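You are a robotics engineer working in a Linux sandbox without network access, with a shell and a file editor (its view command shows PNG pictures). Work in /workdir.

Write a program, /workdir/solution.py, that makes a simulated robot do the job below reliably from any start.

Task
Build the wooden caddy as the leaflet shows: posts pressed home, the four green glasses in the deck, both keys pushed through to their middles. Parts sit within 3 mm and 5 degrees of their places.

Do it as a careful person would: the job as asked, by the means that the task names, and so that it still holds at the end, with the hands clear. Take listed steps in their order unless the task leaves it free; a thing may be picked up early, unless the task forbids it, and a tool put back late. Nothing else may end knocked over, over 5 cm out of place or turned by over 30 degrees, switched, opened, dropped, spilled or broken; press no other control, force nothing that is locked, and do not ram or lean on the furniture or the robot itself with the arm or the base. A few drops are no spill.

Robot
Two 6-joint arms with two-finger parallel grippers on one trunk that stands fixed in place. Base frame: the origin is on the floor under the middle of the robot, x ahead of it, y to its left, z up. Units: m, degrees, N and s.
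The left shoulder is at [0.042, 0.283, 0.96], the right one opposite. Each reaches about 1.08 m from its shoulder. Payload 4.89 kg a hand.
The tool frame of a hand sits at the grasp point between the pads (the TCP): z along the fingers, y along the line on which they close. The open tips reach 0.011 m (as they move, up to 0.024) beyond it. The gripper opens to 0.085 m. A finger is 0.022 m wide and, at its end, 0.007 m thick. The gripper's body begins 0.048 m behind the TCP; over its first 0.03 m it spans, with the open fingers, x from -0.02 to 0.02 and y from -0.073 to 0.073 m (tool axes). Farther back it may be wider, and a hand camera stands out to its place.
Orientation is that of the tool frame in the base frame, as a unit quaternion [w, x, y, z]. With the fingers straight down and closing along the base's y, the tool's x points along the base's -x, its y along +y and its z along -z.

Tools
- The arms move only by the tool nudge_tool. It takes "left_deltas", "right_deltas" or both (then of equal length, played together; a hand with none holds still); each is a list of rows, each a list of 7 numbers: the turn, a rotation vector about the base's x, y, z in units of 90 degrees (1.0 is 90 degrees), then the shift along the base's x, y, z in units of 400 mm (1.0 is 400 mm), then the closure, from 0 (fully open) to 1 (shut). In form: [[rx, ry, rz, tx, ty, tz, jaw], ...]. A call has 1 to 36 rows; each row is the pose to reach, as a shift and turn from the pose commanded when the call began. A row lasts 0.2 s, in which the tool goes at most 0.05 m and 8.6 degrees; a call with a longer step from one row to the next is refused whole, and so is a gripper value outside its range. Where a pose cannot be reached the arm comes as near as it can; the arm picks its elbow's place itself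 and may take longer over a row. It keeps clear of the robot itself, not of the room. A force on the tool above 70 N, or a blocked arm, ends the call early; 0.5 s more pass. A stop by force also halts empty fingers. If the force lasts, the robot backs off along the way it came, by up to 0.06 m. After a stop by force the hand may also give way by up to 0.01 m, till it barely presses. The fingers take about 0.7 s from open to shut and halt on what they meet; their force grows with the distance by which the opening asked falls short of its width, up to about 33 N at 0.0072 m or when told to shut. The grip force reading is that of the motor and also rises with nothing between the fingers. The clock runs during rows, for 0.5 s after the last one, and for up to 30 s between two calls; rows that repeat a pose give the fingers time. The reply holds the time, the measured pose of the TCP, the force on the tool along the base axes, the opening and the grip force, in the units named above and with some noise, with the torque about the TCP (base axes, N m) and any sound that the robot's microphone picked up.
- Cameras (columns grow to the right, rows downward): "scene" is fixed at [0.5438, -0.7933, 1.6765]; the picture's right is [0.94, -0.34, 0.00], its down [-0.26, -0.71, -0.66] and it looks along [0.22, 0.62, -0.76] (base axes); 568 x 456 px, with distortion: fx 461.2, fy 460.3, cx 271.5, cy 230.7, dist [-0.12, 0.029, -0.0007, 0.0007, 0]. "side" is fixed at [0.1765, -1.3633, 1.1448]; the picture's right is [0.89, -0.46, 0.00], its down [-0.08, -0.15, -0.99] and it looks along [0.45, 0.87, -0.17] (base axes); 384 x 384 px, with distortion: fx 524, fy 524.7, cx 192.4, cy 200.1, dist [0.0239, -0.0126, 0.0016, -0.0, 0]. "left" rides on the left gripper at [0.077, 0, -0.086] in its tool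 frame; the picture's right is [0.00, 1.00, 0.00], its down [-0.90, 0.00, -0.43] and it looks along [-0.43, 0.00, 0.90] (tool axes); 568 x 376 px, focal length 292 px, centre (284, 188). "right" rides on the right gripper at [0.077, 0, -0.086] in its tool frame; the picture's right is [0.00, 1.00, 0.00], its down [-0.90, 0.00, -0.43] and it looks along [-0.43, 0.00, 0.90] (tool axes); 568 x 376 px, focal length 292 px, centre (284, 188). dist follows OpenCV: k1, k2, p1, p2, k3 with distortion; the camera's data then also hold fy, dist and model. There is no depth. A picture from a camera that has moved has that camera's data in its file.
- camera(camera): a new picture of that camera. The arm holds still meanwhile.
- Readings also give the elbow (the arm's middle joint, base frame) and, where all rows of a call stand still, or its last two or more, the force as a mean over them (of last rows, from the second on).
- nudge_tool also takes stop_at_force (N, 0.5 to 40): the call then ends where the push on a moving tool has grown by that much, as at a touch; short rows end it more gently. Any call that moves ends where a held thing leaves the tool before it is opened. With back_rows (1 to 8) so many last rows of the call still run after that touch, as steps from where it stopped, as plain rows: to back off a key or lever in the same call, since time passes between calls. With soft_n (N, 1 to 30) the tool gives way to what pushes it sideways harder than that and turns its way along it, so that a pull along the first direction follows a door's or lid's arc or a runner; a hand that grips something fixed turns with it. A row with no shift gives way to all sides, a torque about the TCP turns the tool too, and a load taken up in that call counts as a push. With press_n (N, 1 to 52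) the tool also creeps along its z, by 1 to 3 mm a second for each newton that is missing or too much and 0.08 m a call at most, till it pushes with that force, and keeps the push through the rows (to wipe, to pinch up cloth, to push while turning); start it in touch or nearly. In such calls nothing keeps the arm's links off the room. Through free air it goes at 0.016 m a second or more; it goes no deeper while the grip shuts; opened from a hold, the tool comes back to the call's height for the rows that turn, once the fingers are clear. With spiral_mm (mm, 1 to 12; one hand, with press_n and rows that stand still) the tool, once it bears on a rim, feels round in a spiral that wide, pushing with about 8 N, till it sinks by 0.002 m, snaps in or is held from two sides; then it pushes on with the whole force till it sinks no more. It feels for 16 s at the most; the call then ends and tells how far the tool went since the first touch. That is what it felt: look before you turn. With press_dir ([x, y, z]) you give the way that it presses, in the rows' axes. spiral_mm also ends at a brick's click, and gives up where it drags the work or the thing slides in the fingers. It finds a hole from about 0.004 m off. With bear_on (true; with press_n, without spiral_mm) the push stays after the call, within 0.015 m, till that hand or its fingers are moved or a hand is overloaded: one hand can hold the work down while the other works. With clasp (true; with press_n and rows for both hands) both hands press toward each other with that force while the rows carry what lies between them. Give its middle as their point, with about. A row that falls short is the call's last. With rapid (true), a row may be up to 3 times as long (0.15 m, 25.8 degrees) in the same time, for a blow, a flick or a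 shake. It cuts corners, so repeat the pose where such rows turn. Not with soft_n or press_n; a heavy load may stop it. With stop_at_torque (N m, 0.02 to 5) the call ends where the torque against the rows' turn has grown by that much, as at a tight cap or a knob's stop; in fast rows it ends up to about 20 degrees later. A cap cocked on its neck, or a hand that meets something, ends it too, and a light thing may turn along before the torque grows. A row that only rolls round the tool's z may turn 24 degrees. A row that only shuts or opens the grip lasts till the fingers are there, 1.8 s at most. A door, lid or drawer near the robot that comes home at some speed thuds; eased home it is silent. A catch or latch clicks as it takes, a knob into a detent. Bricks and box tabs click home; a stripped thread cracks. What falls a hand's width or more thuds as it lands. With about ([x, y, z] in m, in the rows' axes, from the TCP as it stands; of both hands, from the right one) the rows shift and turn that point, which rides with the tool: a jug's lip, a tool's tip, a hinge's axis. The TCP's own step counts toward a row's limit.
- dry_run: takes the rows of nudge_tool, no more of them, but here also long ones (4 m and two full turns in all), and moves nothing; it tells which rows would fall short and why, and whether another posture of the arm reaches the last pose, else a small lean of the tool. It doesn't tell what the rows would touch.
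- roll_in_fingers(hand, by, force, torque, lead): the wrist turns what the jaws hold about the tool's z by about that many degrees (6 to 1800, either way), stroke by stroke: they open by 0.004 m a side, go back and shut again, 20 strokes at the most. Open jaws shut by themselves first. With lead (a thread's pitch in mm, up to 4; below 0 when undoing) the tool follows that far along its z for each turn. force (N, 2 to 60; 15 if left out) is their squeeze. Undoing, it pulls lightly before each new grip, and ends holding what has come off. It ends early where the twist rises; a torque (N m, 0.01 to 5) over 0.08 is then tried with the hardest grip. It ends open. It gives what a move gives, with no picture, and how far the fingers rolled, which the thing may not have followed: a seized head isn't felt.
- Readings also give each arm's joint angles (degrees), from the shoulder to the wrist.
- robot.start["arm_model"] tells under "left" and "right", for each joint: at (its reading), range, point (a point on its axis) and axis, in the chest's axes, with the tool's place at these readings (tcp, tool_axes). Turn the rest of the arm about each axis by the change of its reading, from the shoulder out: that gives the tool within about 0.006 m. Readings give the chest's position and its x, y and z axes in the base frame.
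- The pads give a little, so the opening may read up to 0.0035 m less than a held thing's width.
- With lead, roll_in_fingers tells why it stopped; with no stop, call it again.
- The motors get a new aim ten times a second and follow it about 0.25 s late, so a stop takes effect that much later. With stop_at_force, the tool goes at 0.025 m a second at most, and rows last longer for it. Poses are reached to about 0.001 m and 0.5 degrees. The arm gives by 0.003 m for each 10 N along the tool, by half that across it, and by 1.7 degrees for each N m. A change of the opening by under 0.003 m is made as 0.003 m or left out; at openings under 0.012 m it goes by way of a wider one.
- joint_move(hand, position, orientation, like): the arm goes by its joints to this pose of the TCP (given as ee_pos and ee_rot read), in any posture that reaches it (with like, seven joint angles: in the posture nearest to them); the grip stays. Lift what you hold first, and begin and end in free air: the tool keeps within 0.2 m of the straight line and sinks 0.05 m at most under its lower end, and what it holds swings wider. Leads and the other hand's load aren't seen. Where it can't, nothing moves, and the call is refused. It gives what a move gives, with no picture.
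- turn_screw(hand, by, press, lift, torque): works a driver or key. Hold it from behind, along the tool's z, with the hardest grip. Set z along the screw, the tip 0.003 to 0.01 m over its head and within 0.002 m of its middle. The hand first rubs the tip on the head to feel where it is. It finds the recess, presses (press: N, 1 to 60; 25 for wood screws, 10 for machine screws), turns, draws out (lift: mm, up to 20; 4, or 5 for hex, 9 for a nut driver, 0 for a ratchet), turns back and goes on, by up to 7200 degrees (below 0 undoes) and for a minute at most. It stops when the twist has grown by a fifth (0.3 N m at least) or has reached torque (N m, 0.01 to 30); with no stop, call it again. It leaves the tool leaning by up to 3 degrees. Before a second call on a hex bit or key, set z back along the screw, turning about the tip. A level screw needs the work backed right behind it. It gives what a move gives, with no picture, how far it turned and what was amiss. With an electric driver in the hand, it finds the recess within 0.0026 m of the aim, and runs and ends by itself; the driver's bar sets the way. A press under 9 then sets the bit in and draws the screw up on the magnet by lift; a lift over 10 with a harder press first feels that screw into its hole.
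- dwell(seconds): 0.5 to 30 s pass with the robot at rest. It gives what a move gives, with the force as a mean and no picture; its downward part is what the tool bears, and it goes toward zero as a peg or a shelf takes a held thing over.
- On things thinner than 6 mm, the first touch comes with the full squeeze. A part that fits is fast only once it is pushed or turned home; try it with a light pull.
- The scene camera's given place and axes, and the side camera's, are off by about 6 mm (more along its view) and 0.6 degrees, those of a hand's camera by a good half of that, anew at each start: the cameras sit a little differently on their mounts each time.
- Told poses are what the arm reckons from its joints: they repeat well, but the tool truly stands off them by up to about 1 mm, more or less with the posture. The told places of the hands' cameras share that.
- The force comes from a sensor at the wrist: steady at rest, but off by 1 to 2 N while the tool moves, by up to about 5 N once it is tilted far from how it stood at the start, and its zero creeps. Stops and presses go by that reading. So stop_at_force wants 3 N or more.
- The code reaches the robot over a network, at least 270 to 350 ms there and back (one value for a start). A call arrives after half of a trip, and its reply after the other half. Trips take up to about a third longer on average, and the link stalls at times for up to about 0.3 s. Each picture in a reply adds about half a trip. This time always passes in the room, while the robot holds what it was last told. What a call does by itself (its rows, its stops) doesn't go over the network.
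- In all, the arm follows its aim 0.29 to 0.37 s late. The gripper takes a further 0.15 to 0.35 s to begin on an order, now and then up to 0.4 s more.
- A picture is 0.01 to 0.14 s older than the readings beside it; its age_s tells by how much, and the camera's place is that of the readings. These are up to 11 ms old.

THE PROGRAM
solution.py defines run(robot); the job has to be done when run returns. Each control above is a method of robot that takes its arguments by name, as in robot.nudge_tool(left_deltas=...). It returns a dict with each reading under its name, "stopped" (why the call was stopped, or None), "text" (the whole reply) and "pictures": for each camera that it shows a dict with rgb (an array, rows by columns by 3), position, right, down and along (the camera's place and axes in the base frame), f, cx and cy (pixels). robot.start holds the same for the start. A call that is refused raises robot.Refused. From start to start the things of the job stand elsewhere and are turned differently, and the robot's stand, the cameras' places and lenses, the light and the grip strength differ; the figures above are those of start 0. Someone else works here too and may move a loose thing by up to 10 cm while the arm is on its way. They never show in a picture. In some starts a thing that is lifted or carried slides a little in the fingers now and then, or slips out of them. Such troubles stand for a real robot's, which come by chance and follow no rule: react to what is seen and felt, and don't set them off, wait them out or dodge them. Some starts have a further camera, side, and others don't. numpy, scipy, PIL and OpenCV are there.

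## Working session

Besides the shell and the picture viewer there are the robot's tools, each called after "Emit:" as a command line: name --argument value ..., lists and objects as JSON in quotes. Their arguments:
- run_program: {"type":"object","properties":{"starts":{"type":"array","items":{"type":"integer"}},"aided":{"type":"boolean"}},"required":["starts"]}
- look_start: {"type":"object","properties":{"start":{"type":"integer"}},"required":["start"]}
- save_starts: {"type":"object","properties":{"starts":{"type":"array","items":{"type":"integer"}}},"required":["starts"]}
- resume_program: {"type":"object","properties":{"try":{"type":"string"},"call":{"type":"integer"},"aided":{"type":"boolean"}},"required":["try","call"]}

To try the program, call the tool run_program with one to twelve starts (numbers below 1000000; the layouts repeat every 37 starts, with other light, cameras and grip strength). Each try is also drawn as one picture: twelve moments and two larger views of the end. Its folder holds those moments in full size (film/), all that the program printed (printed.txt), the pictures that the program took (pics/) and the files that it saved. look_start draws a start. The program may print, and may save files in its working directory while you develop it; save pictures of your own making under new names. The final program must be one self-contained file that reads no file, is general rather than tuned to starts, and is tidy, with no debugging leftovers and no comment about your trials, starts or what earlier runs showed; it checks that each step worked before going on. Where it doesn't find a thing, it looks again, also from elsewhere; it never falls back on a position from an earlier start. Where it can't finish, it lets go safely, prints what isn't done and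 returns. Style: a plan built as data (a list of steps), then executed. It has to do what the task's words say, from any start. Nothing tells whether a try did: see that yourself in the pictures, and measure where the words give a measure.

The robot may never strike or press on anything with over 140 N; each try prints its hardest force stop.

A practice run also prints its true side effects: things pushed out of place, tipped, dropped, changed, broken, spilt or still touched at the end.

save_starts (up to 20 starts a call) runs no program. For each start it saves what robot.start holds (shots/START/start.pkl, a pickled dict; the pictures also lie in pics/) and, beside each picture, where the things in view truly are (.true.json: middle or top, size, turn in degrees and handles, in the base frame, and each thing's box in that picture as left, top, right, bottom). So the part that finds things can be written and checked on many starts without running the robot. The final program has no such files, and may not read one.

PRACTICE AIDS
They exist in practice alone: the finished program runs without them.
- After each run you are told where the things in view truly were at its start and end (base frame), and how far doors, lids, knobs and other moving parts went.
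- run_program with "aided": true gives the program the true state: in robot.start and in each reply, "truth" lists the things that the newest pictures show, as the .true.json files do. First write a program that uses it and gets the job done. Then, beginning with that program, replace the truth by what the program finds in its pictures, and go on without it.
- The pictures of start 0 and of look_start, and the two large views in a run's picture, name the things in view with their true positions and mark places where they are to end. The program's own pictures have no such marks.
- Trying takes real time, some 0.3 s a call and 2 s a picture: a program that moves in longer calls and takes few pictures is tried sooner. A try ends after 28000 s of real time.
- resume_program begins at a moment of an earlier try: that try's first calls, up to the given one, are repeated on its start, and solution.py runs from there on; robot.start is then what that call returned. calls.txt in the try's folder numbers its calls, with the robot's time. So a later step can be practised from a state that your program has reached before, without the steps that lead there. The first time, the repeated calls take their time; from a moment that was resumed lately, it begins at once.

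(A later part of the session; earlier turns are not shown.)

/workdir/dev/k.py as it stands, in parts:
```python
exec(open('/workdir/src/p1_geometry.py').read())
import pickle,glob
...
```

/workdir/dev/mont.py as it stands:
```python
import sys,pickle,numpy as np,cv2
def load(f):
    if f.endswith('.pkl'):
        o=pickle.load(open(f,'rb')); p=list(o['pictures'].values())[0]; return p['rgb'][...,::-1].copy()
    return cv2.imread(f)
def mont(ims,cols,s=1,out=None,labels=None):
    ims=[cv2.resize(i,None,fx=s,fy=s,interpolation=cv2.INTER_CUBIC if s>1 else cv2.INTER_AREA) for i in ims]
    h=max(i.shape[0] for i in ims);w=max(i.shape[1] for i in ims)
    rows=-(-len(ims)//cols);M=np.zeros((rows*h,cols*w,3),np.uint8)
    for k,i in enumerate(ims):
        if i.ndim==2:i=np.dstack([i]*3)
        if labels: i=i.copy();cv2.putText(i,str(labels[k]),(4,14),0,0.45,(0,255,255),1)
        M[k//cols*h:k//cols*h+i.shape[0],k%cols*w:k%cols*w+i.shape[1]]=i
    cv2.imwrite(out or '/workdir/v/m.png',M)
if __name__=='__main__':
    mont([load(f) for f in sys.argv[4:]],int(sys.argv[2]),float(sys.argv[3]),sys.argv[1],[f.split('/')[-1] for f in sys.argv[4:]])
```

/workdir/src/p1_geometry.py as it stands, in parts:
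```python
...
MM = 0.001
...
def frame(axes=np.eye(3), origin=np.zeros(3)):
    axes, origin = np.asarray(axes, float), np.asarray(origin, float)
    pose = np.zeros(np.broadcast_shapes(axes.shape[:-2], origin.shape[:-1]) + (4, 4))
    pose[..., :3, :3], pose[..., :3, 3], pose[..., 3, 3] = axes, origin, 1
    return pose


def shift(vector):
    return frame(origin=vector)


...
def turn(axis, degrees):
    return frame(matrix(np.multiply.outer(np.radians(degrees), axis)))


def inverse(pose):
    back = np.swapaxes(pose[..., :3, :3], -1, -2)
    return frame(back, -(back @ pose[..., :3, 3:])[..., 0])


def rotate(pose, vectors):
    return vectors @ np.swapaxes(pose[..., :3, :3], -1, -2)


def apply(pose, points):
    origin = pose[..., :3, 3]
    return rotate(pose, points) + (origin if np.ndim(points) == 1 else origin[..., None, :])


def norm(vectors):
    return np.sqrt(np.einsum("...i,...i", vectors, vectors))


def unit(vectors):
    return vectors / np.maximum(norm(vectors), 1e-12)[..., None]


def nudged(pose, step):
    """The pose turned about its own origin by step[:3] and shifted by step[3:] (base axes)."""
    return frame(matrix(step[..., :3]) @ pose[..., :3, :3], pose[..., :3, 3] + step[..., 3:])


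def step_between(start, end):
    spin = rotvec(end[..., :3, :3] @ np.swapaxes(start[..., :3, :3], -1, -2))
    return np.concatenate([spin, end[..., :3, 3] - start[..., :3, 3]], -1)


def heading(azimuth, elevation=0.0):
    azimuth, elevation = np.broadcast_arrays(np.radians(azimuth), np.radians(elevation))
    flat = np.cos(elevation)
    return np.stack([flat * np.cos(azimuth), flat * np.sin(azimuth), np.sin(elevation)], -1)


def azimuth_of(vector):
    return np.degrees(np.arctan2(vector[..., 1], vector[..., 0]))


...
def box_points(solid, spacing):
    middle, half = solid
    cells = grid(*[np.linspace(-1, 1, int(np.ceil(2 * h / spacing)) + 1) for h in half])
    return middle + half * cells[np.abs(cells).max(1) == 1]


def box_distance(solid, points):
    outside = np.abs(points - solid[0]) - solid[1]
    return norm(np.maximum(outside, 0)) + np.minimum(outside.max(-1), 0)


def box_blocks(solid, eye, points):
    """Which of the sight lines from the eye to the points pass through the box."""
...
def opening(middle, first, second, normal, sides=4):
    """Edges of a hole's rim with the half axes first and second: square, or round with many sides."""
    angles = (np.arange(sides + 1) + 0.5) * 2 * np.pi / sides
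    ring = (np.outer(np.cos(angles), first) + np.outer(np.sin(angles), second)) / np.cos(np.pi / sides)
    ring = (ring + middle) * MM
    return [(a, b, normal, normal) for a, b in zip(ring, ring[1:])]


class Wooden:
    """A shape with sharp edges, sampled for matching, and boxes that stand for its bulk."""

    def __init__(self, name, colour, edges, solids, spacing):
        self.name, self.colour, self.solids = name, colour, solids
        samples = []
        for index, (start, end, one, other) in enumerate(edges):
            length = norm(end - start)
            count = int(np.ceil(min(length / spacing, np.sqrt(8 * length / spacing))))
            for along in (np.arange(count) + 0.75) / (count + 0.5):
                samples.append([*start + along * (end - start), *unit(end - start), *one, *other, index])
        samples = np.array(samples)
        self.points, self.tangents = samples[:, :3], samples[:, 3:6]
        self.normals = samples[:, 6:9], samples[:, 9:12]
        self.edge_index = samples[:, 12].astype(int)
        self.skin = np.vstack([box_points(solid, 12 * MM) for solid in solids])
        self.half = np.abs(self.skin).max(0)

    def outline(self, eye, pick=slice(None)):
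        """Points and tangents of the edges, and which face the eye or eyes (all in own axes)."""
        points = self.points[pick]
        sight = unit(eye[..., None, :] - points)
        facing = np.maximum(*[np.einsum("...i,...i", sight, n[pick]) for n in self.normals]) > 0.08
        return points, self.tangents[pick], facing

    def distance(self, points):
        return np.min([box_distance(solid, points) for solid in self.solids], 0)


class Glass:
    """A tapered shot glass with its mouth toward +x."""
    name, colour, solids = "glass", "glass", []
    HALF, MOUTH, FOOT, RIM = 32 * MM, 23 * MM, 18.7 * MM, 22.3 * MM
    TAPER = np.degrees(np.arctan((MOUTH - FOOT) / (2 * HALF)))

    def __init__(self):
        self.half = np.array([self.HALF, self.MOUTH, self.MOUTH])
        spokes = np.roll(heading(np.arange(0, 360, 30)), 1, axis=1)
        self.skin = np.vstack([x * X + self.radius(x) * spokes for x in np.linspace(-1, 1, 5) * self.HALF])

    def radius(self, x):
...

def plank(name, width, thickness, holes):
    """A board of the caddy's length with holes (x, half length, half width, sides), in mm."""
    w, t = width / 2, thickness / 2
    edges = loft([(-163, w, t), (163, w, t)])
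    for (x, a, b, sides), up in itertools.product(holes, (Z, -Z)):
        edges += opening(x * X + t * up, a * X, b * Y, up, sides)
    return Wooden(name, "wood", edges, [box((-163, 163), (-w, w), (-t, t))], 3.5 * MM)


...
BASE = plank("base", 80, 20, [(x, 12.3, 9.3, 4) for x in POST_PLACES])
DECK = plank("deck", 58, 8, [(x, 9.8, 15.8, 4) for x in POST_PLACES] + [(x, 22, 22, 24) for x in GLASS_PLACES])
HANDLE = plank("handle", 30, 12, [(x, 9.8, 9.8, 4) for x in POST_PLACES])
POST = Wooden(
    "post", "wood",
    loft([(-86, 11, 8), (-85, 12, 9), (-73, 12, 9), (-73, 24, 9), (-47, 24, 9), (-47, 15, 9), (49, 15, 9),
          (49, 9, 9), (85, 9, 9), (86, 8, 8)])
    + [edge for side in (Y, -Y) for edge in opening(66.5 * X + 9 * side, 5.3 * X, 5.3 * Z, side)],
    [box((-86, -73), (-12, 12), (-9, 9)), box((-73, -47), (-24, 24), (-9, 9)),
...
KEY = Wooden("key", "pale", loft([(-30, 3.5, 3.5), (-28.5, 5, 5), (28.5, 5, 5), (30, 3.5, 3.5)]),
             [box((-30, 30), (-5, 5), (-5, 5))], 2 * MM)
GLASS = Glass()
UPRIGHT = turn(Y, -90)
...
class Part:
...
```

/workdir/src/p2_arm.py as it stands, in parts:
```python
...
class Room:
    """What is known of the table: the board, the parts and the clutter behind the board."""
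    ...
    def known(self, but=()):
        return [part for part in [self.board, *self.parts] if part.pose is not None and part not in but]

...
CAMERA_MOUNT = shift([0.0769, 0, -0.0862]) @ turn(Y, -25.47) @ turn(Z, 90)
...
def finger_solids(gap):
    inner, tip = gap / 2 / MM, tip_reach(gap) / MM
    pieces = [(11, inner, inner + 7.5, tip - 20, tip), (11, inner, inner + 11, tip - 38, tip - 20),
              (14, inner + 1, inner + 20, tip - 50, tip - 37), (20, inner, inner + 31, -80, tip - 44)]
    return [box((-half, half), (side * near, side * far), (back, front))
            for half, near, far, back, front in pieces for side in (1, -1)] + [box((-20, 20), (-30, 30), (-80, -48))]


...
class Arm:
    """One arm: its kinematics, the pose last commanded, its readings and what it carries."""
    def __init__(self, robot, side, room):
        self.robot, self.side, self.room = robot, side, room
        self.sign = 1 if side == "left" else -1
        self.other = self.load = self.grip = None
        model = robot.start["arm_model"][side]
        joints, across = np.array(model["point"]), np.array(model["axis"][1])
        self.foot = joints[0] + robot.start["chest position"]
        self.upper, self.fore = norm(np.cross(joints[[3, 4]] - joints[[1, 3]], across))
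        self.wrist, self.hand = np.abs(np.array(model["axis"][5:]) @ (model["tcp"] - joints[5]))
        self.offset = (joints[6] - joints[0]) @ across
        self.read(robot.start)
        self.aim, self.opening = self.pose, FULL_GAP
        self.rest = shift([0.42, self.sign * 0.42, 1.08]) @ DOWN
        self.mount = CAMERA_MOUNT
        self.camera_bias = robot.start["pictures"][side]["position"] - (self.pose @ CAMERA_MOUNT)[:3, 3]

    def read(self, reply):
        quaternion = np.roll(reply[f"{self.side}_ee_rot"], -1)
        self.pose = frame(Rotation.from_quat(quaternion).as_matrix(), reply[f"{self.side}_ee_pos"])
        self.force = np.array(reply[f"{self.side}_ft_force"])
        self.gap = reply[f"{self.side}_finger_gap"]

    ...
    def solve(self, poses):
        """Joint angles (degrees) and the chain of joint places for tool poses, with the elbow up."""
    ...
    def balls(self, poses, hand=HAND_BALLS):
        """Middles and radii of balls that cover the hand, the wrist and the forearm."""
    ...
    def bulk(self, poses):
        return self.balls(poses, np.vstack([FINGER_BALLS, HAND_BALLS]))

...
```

View /workdir/v/m.png

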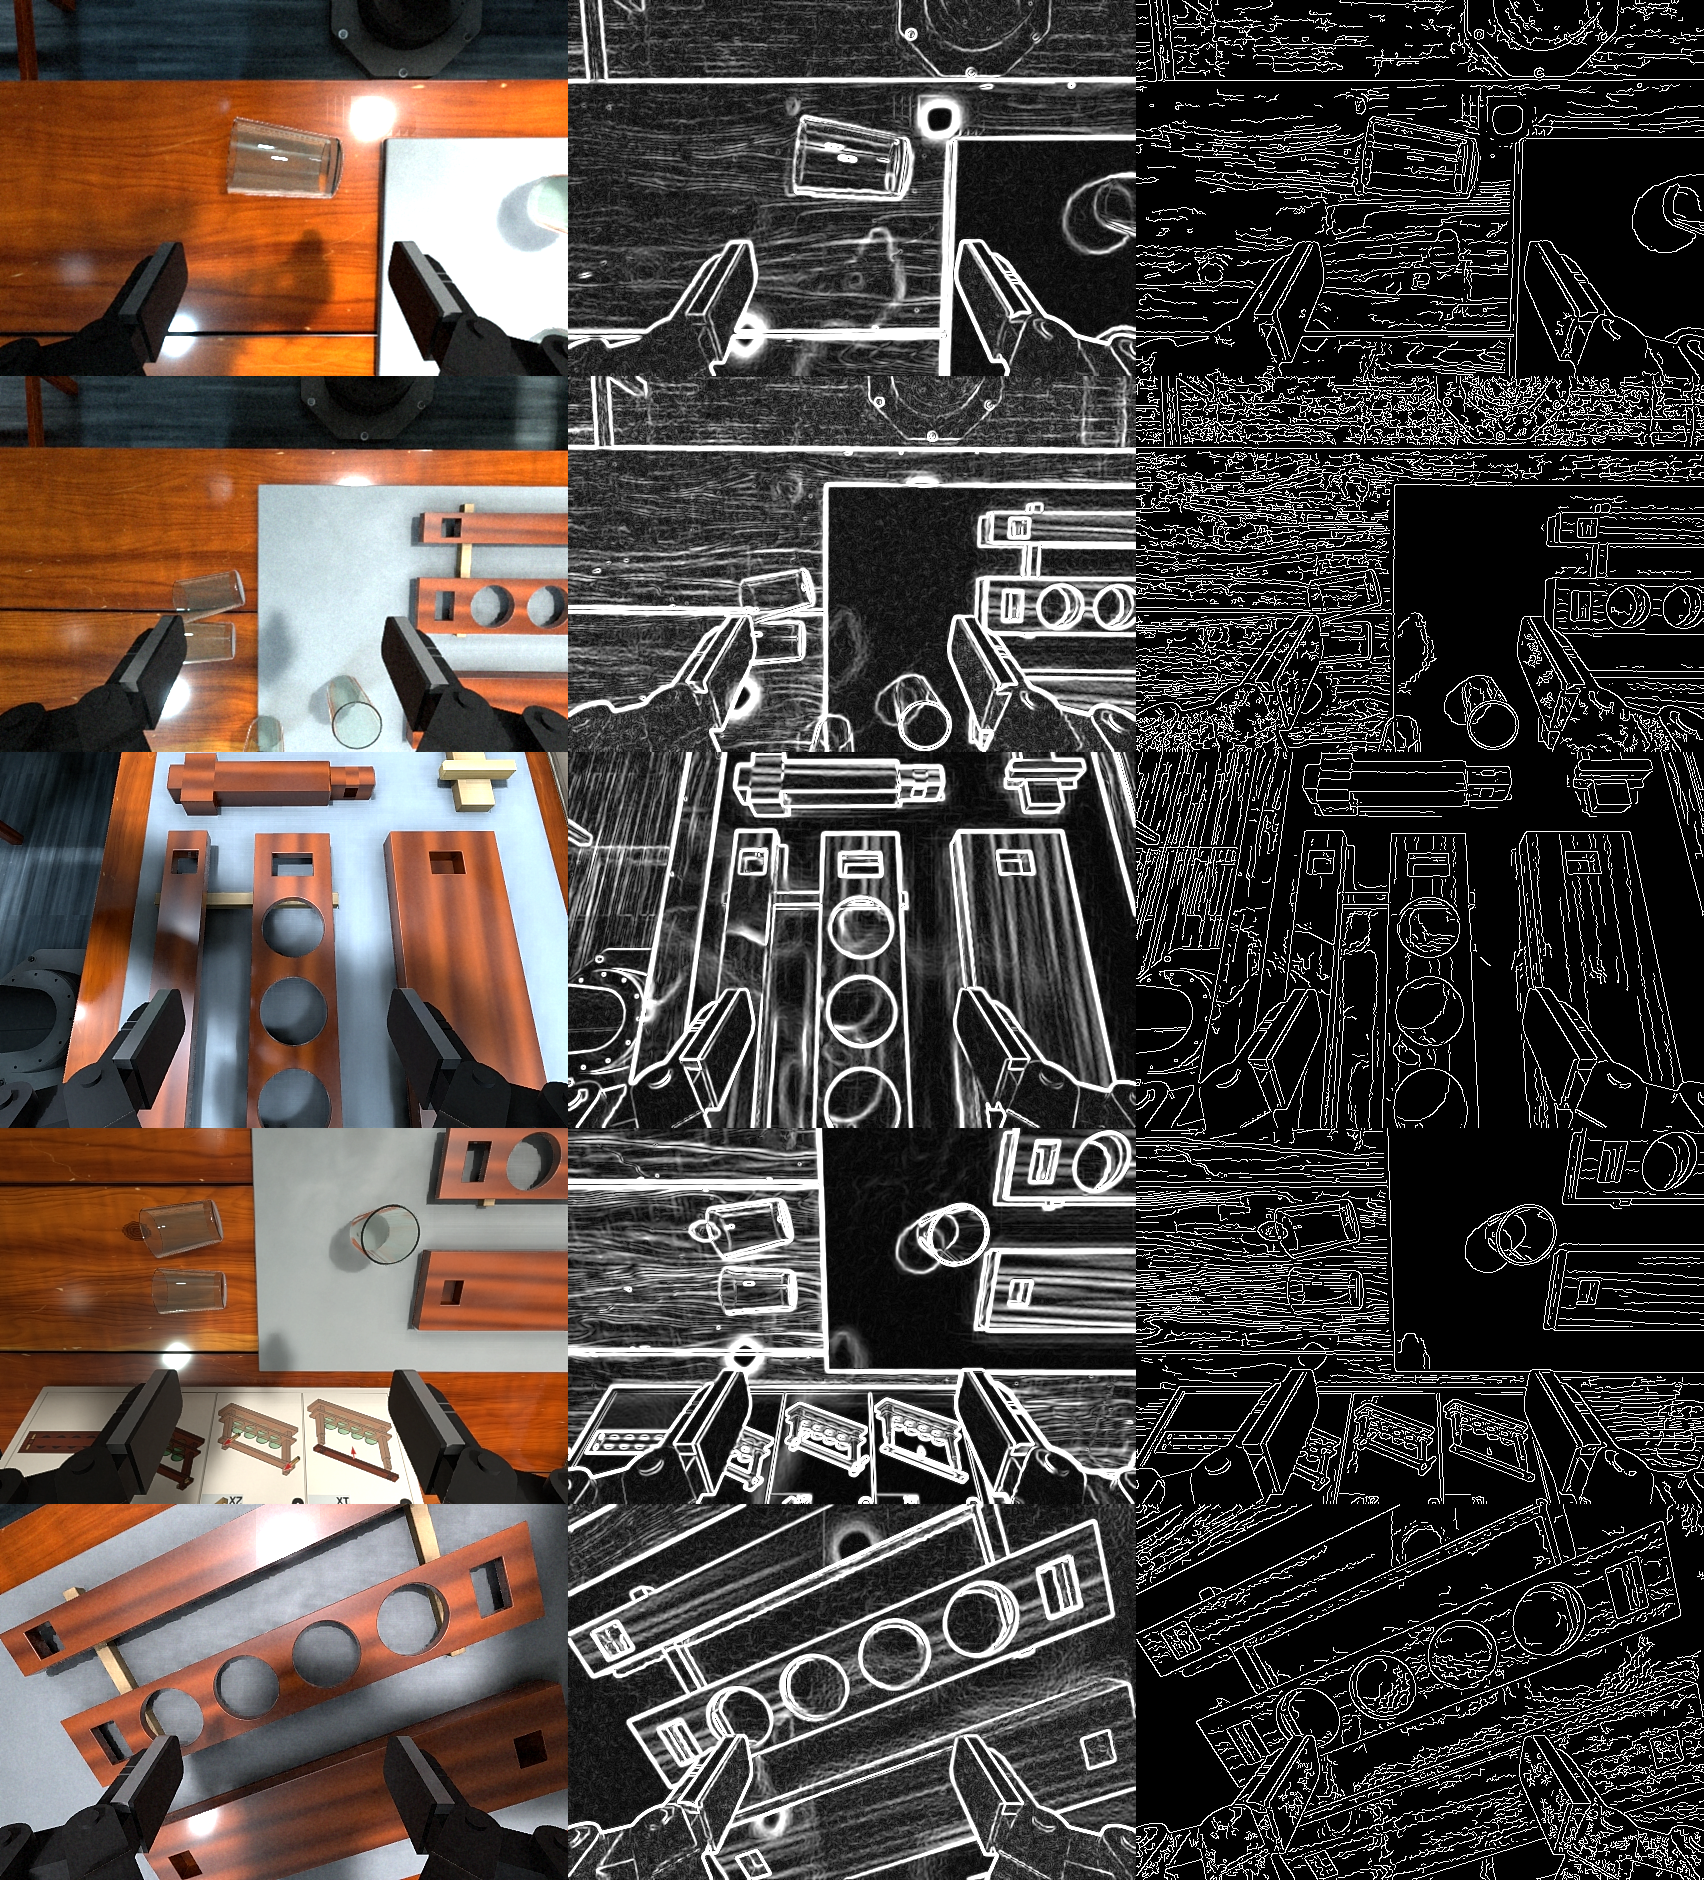

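```bash
cd /workdir && python3 - <<'E'
s=open('src/p1_geometry.py').read()
old=s[s.index('class Wooden:'):s.index('def plank(')]
new='''class Wooden:
    """A shape with sharp edges, sampled for matching, and boxes that stand for its bulk."""

    def __init__(self, name, colour, edges, solids, spacing):
        self.name, self.colour, self.solids = name, colour, solids
        samples = []
        for start, end, one, other in edges:
            length = norm(end - start)
            count = int(np.ceil(min(length / spacing, np.sqrt(8 * length / spacing))))
            for along in (np.arange(count) + 0.75) / (count + 0.5):
                samples.append([start + along * (end - start), unit(end - start), one, other])
        self.points, self.tangents, *self.normals = np.swapaxes(samples, 0, 1)
        self.skin = np.vstack([box_points(solid, 12 * MM) for solid in solids])
        self.half = np.abs(self.skin).max(0)

    def outline(self, eye):
        """Points and tangents of the edges that face the eye, and the way inward from each (own axes)."""
        sight = unit(eye - self.points)
        one, other = ((sight * normal).sum(-1) for normal in self.normals)
        least = np.minimum(one, other)
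        clear = (np.maximum(one, other) > 0.1) & ((least < 0) | (least > 0.2))
        inward = -np.where((one < other)[:, None], *self.normals)
        return self.points[clear], self.tangents[clear], inward[clear]

    def distance(self, points):
        return np.min([box_distance(solid, points) for solid in self.solids], 0)


class Glass:
    """A tapered shot glass with its mouth toward +x."""
    name, colour, solids = "glass", "green", []
    HALF, MOUTH, FOOT, WALL = 32 * MM, 23 * MM, 18.7 * MM, 1.6 * MM
    TAPER = np.degrees(np.arctan((MOUTH - FOOT) / (2 * HALF)))

    def __init__(self):
        self.half = np.array([self.HALF, self.MOUTH, self.MOUTH])
        self.skin = np.vstack([x * X + self.radius(x) * self.spokes(np.arange(0, 360, 30))
                               for x in np.linspace(-1, 1, 5) * self.HALF])

    @staticmethod
    def spokes(degrees):
        return np.roll(heading(degrees), 1, axis=-1)

    def radius(self, x):
        return (self.MOUTH + self.FOOT) / 2 + (self.MOUTH - self.FOOT) / 2 * np.clip(x / self.HALF, -1, 1)

    def outline(self, eye):
        """The rim, the foot and the two flanks, in the same form as a wooden shape's edges."""
        spokes = self.spokes(np.arange(0, 360, 10))
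        rings = [(self.HALF, self.MOUTH), (self.HALF, self.MOUTH - self.WALL), (-self.HALF, self.FOOT)]
        lines = [(x * X + radius * spokes, np.cross(X, spokes), -np.sign(x) * X - spokes) for x, radius in rings]
        cosine = (self.radius(0) + eye[0] * np.tan(np.radians(self.TAPER))) / max(norm(eye[1:]), 1e-6)
        for side in (1, -1) if abs(cosine) < 0.9 else ():
            spoke = self.spokes(azimuth_of(eye[1:]) + side * np.degrees(np.arccos(cosine)))
            points = np.linspace(self.FOOT * spoke - self.HALF * X, self.MOUTH * spoke + self.HALF * X, 30)
            lines.append(np.broadcast_arrays(points, unit(points[1] - points[0]), -spoke))
        return np.concatenate(lines, 1)

    def distance(self, points):
        along = points[..., 0]
        outside = np.stack([np.abs(along) - self.HALF, norm(points[..., 1:]) - self.radius(along)], -1)
        return norm(np.maximum(outside, 0)) + np.minimum(outside.max(-1), 0)


'''
s=s.replace(old,new)
old=s[s.index('    ring = (ring + middle) * MM'):s.index('class Wooden:')]
new='''    return [((a + middle) * MM, (b + middle) * MM, normal, normal - 0.05 * unit(a + b)) for a, b in zip(ring, ring[1:])]


'''
s=s.replace(old,new)
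open('src/p1_geometry.py','w').write(s)
E
cat > src/p3_vision.py <<'E'
# ------------------------------------------------------------------ pictures

TONES = np.array([[0.33, 0.33, 0.33], [0.9, 0, -0.9], [0.7, -1.4, 0.7]], np.float32)
DIRECTIONS = 8


def ramp(values, low, high):
    return np.clip((values - low) / (high - low), 0, 1)


def saturate(contrast):
    return contrast ** 3 / (contrast ** 3 + 0.55 ** 3)


def direction_bin(vectors):
    return np.round(azimuth_of(vectors) * DIRECTIONS / 180).astype(int) % DIRECTIONS


def sample(image, pixels):
    return cv2.remap(image, pixels.astype(np.float32), None, cv2.INTER_CUBIC, borderMode=cv2.BORDER_REPLICATE)


class Picture:
    """A hand camera's picture with its edges, its colours and what stood in its way."""

    def __init__(self, arm, shot):
        told = frame(np.transpose([shot["right"], shot["down"], shot["along"]]), shot["position"] - arm.camera_bias)
        self.arm, self.rgb = arm, shot["rgb"]
        self.tool = told @ inverse(CAMERA_MOUNT)
        self.focal, self.centre = shot["f"], np.array([shot["cx"], shot["cy"]]) - 0.5
        self.size = np.array(self.rgb.shape[1::-1])
        self.fingers = [(self.tool, finger_solids(arm.gap)), (arm.other.pose, finger_solids(arm.other.gap))]
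        self.other_arm = arm.other.balls(arm.other.pose)
        self.spread_edges = {}

    @property
    def camera(self):
        return self.tool @ self.arm.mount

    @cached_property
    def gradients(self):
        """Slopes of brightness and of two hues along columns and rows, scaled to the noise."""
        tones = cv2.GaussianBlur(self.rgb.astype(np.float32) @ TONES.T, (0, 0), 0.7)
        level = 8 * np.sqrt(cv2.GaussianBlur(tones[..., 0], (0, 0), 8) + 15)[..., None]
        return [cv2.Sobel(tones, cv2.CV_32F, *order) / level for order in ((1, 0), (0, 1))]

    @cached_property
    def hues(self):
        """Redness and yellowness, which shadows leave nearly unchanged."""
        rgb = cv2.GaussianBlur(self.rgb.astype(np.float32), (0, 0), 0.8)
        return (rgb[..., :2] - rgb[..., 1:]) / (rgb[..., :2] + rgb[..., 1:] + 12)

    def edges(self, reach):
        """For each direction and pixel, how clear an edge (0 to 255) runs that way within reach pixels."""
        if reach not in self.spread_edges:
            if reach:
                disc = cv2.getStructuringElement(cv2.MORPH_ELLIPSE, (2 * reach + 1,) * 2)
                maps = [cv2.GaussianBlur(cv2.dilate(plane, disc), (0, 0), 0.7 * reach) for plane in self.edges(0)]
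            else:
                across, down = self.gradients
                doubled = ((down - 1j * across) ** 2).sum(-1)
                contrast = np.sqrt(np.abs(doubled)) + 1e-6
                crest = 255 * saturate(contrast) * (contrast / cv2.dilate(contrast, None)) ** 2
                maps = [crest * np.maximum(np.cos(np.angle(doubled) - 2 * np.pi * k / DIRECTIONS), 0) ** 2
                        for k in range(DIRECTIONS)]
            self.spread_edges[reach] = np.array(maps, np.uint8)
        return self.spread_edges[reach]

    def project(self, points):
        local = apply(inverse(self.camera), points)
        return self.centre + self.focal * local[..., :2] / np.maximum(local[..., 2:], MM)

    def inside(self, pixels):
        return ((pixels > 3) & (pixels < self.size - 4)).all(-1)

    def cells(self, pixels):
        whole = np.clip(pixels + 0.5, 0, self.size - 1).astype(int)
        return whole[..., 1], whole[..., 0]

    def sees(self, points, parts=()):
        """Which points lie in the picture, hidden neither by the robot nor by the parts."""
        eye = self.camera[:3, 3]
        free = self.inside(self.project(points))
        blockers = [(pose, solids, 1.5 * MM) for pose, solids in self.fingers]
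        for pose, solids, spare in blockers + [(part.pose, part.shape.solids, -0.4 * MM) for part in parts]:
            back = inverse(pose)
            for middle, half in solids:
                free[free] = ~box_blocks((middle, half + spare), apply(back, eye), apply(back, points[free]))
        middles, radii = self.other_arm
        rays = points[free] - eye
        along = np.clip(unit(rays) @ (middles - eye).T, 0, norm(rays)[:, None])
        free[free] = (norm(unit(rays)[:, None] * along[..., None] + eye - middles) > radii).all(-1)
        return free

    def outline(self, part):
        """The part's edge points in sight, with their tangents and inward ways (base axes)."""
        points, tangents, inward = part.shape.outline(apply(inverse(part.pose), self.camera[:3, 3]))
        points = apply(part.pose, points)
        seen = self.sees(points, [part, *self.arm.room.known(but=[part])])
        return points[seen], rotate(part.pose, tangents[seen]), rotate(part.pose, inward[seen])

    def trace(self, points, tangents):
        pixels = self.project(points)
        return pixels, unit(self.project(points + MM * tangents) - pixels)

    def edge_offsets(self, pixels, normals, reach):
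        """Distance (pixels) along each normal to the likeliest edge, and how clear that edge is."""
        steps = np.arange(-2 * reach - 0.5, 2 * reach + 0.6, 0.5)
        probes = pixels[:, None] + steps[:, None] * normals[:, None]
        across, down = (sample(gradient, probes) for gradient in self.gradients)
        cosine, sine = normals.T[..., None, None]
        contrast, skew = norm(across * cosine + down * sine), norm(down * cosine - across * sine)
        before, here, after = contrast[:, :-2], contrast[:, 1:-1], contrast[:, 2:]
        clarity = saturate(here) * ((here > before) & (here >= after) & (here > 2 * skew[:, 1:-1]))
        best = np.arange(len(pixels)), (clarity * here ** 0.3 * np.exp(-0.5 * (steps[1:-1] / reach) ** 2)).argmax(1)
        fraction = (after - before)[best] / np.maximum((2 * here - before - after)[best], 1e-6)
        return steps[1:-1][best[1]] + np.clip(fraction, -1, 1) / 4, clarity[best]


# ------------------------------------------------------------------ fitting shapes to pictures

def freedom(degrees, millimetres, axes=np.eye(4)):
    """Six steps, one a column, by which a pose may typically be off: turns and shifts along the axes."""
    sizes = np.concatenate([np.radians(np.broadcast_to(degrees, 3)), np.broadcast_to(millimetres, 3) * MM])
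    return np.kron(np.eye(2), axes[:3, :3]) * sizes


class Body:
    """Parts that are fitted as one, turning about a pivot, and how far they may be off."""

    def __init__(self, parts, spread, pivot=None):
        self.parts, self.spread = parts, spread
        self.pivot = shift(parts[0].middle if pivot is None else pivot)
        self.local = [inverse(self.pivot) @ part.pose for part in parts]
        self.amounts = np.zeros(6)

    def placed(self, amounts):
        return nudged(self.pivot, amounts @ self.spread.T)

    def move(self, amounts):
        self.amounts = amounts
        for part, local in zip(self.parts, self.local):
            part.pose = self.placed(amounts) @ local

    def outline(self, picture):
        return np.concatenate([picture.outline(part) for part in self.parts], 1)


def climb(body, pictures, reaches=(4, 2, 1, 0), tries=250):
    """Random search, from coarse to fine, for the pose whose edges the pictures show best."""
    random = np.random.default_rng(0)
    covariance = np.eye(6) * 1.5
    for reach in reaches:
        views = []
        for picture in pictures:
            points, tangents, _ = body.outline(picture)
            thinned = slice(None, None, len(points) // 150 + 1)
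            bins = direction_bin(picture.trace(points[thinned], tangents[thinned])[1])
            views.append((picture, apply(inverse(body.placed(body.amounts)), points[thinned]), bins))
        count = sum(len(bins) for _, _, bins in views)
        best = middle = body.amounts
        for _ in range(3 if count else 0):
            amounts = np.vstack([best, middle, random.multivariate_normal(middle, covariance, tries)])
            poses = body.placed(amounts)
            scores = sum(picture.edges(reach)[(bins, *picture.cells(picture.project(apply(poses, points))))].sum(1)
                         for picture, points, bins in views) / (255 * count) - 0.002 * norm(amounts) ** 2
            elite = amounts[np.argsort(-scores)[:tries // 10]]
            best, middle, covariance = elite[0], elite.mean(0), 0.3 * covariance + 0.7 * np.cov(elite.T)
        body.move(best)


def adjust(bodies, pictures, reaches=(2, 1.5, 1, 1), calibrate=False):
    """Least squares fit of the bodies' edges. The first picture fixes the frame; the others may be
    a little off, as the arms' readings are. With calibrate, the cameras' mounts are fitted too."""
    arms = list(dict.fromkeys(picture.arm for picture in pictures)) if calibrate else []
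    columns = {thing: slice(6 * i, 6 * i + 6) for i, thing in enumerate([*bodies, *pictures, *arms])}
    tools, mounts = [picture.tool for picture in pictures], [arm.mount for arm in arms]
    sways = [freedom(0.05, 0.4) * (calibrate or i > 0) for i in range(len(pictures))]
    amounts = np.zeros(6 * len(columns))
    for body in bodies:
        amounts[columns[body]] = body.amounts
    for reach in reaches:
        information, pull = np.eye(len(amounts)), -amounts
        for (picture, sway), body in itertools.product(zip(pictures, sways), bodies):
            points, tangents, _ = body.outline(picture)
            if not len(points):
                continue
            pixels, ways = picture.trace(points, tangents)
            normals = ways[:, ::-1] * [1, -1]
            offsets, clarity = picture.edge_offsets(pixels, normals, reach)
            camera = picture.camera
            local = apply(inverse(camera), points)
            slope = np.column_stack([normals, -(normals * local[:, :2]).sum(1) / local[:, 2]])
            slope = rotate(camera, slope) * picture.focal / local[:, 2:]

            def effect(pivot, spread):
                return np.hstack([np.cross(points - pivot[:3, 3], slope), slope]) @ spread

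            rows = np.zeros((len(points), len(amounts)))
            rows[:, columns[body]] = effect(body.placed(body.amounts), body.spread)
            rows[:, columns[picture]] = -effect(picture.tool, sway)
            if calibrate:
                rows[:, columns[picture.arm]] = -effect(camera, freedom(0.4, 3, picture.tool))
            weighted = rows.T * clarity / (1 + (2 * offsets / reach) ** 2)
            information, pull = information + weighted @ rows, pull + weighted @ offsets
        amounts = amounts + np.linalg.solve(information, pull)
        for body in bodies:
            body.move(amounts[columns[body]])
        for picture, tool, sway in zip(pictures, tools, sways):
            picture.tool = nudged(tool, sway @ amounts[columns[picture]])
        for arm, mount in zip(arms, mounts):
            arm.mount = nudged(mount, freedom(0.4, 3) @ amounts[columns[arm]])


E
cat > dev/lib.py <<'E'
import sys,pickle,glob,time,os
sys.path.insert(0,'/workdir/dev')
from mont import mont
for f in sorted(glob.glob('/workdir/src/p*.py')): exec(compile(open(f).read(),f,'exec'))
np.set_printoptions(precision=2,suppress=True,linewidth=200)
class FakeRobot:
    def __init__(s,start): s.start=start
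def load(s):
    D=pickle.load(open(f'/workdir/runs/008_start{s}/data.pkl','rb'))
    room=Room();rb=FakeRobot(D['start']);A={k:Arm(rb,k,room) for k in('left','right')};A['left'].other=A['right'];A['right'].other=A['left']
    P=[]
    for l in D['log']:
        a=A[l['side']];a.pose=l['pose'];a.gap=l['gap'];a.other.pose=l['other'];p=Picture(a,l['d']);p.tag=l['tag'];P.append(p)
    T=[]
    for t in D['truth']:
        if not any(u['name']==t['name'] and norm(np.array(u['centre'])-t['centre'])<.01 for u in T): T.append(t)
    return room,A,P,T
def true_parts(T):
    out=[]
    for t in T:
        n=t['name'];c=np.array(t['centre'])
        if n in('caddy base','caddy deck','caddy handle'): out.append(Part({'base':BASE,'deck':DECK,'handle':HANDLE}[n[6:]],shift(c)@turn(Z,90)))
        if n=='caddy post': out.append(Part(POST,shift(c)))
        if n=='pale key': out.append(Part(KEY,shift(c)))
        if n=='green shot glass': out.append(Part(GLASS,shift(c)@(UPRIGHT if t['tilt']<20 else turn(Z,-90)@turn(Y,-GLASS.TAPER))))
        if 'board' in n: B=shift([*c[:2],.7645])@turn(Z,90)
    return B,out
def draw(p,parts,s=2,fingers=False,gain=None):
    im=cv2.resize(np.clip(p.rgb[...,::-1]*(gain or 95/p.rgb.mean()),0,255).astype(np.uint8),None,fx=s,fy=s,interpolation=cv2.INTER_CUBIC)
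    for part in parts:
        for q in p.project(p.outline(part)[0]): cv2.circle(im,tuple(np.round(((q+.5)*s-.5)*16).astype(int)),12,(0,255,0),-1,cv2.LINE_AA,4)
    if fingers:
        for pose,sol in p.fingers:
            for b in sol:
                w=apply(pose,box_points(b,.004));w=w[apply(inverse(p.camera),w)[:,2]>.01]
                if len(w)>2: cv2.polylines(im,[cv2.convexHull(((p.project(w)+.5)*s).astype(np.int32))],True,(255,255,0),1)
    return im
STARTS=[3,1,8,13,15,17,22,28,34,68]
E
cat > dev/t1.py <<'E'
exec(open('dev/lib.py').read())
for s in STARTS[:int(sys.argv[1])]:
    room,A,P,T=load(s);B,parts=true_parts(T);room.board.pose=B;room.parts=parts
    wood=[p for p in parts if p.shape is not GLASS];t0=[p.pose for p in wood];tools=[p.tool for p in P]
    t=time.time()
    bodies=[Body([p],freedom((0.02,0.02,2),(5,5,.1))) for p in wood]
    adjust(bodies,P[:14],(6,6,4,4,3,2,1.5,1,1,1),True)
    print(s,round(time.time()-t,1),[step_between(CAMERA_MOUNT,a.mount)*np.repeat([57.3,1000],3) for a in A.values()])
    print('  ',[ (p.shape.name,(step_between(q,p.pose)*np.repeat([57.3,1000],3))[2:5]) for p,q in zip(wood,t0)])
    print('   sway',np.std([step_between(q,p.tool)*np.repeat([57.3,1000],3) for p,q in zip(P[:14],tools)],0))
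mont([draw(P[i],room.known(),1.7,True) for i in (2,4,5,13)],2)
E
python3 dev/t1.py 3
```

```text
3 2.3 [array([ 0.05, -0.19,  0.25,  0.06, -0.72,  0.31]), array([ 0.21,  0.07, -0.03, -3.11,  1.35,  5.81])]
   [('key', array([-0.06,  0.35, -0.07])), ('key', array([ 0.01,  0.16, -0.28])), ('deck', array([-0.02, -0.3 , -0.5 ])), ('handle', array([-0.06, -0.5 , -0.45])), ('post', array([-0.  , -0.16,  0.09])), ('post', array([-0.03, -0.2 , -0.13])), ('base', array([-0.01,  0.02, -0.54]))]
   sway [0.02 0.02 0.02 0.31 0.32 0.28]
1 2.1 [array([ 0.29,  0.13,  0.21, -1.19,  2.38, -1.95]), array([ 0.27, -0.1 , -0.34, -0.19,  2.23,  3.31])]
   [('key', array([0.43, 0.52, 0.3 ])), ('key', array([0.11, 0.37, 0.17])), ('deck', array([ 0.04, -0.15, -0.39])), ('handle', array([ 0.03, -0.35, -0.37])), ('post', array([ 0.01, -0.21,  0.12])), ('post', array([ 0.02, -0.32, -0.04])), ('base', array([ 0.06,  0.22, -0.34]))]
   sway [0.01 0.01 0.01 0.13 0.12 0.27]
8 2.1 [array([-0.39, -0.13,  0.27,  2.31,  0.69,  4.38]), array([ 0.22,  0.14, -0.28,  3.76, -0.17, -4.01])]
   [('key', array([0.35, 1.09, 0.13])), ('key', array([0.21, 1.1 , 0.11])), ('deck', array([-0.02,  0.3 , -0.35])), ('handle', array([-0.03,  0.15, -0.3 ])), ('post', array([0.01, 0.39, 0.19])), ('post', array([-0.03,  0.35,  0.11])), ('base', array([ 0.01,  0.7 , -0.42]))]
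   sway [0.02 0.01 0.02 0.11 0.17 0.25]
```

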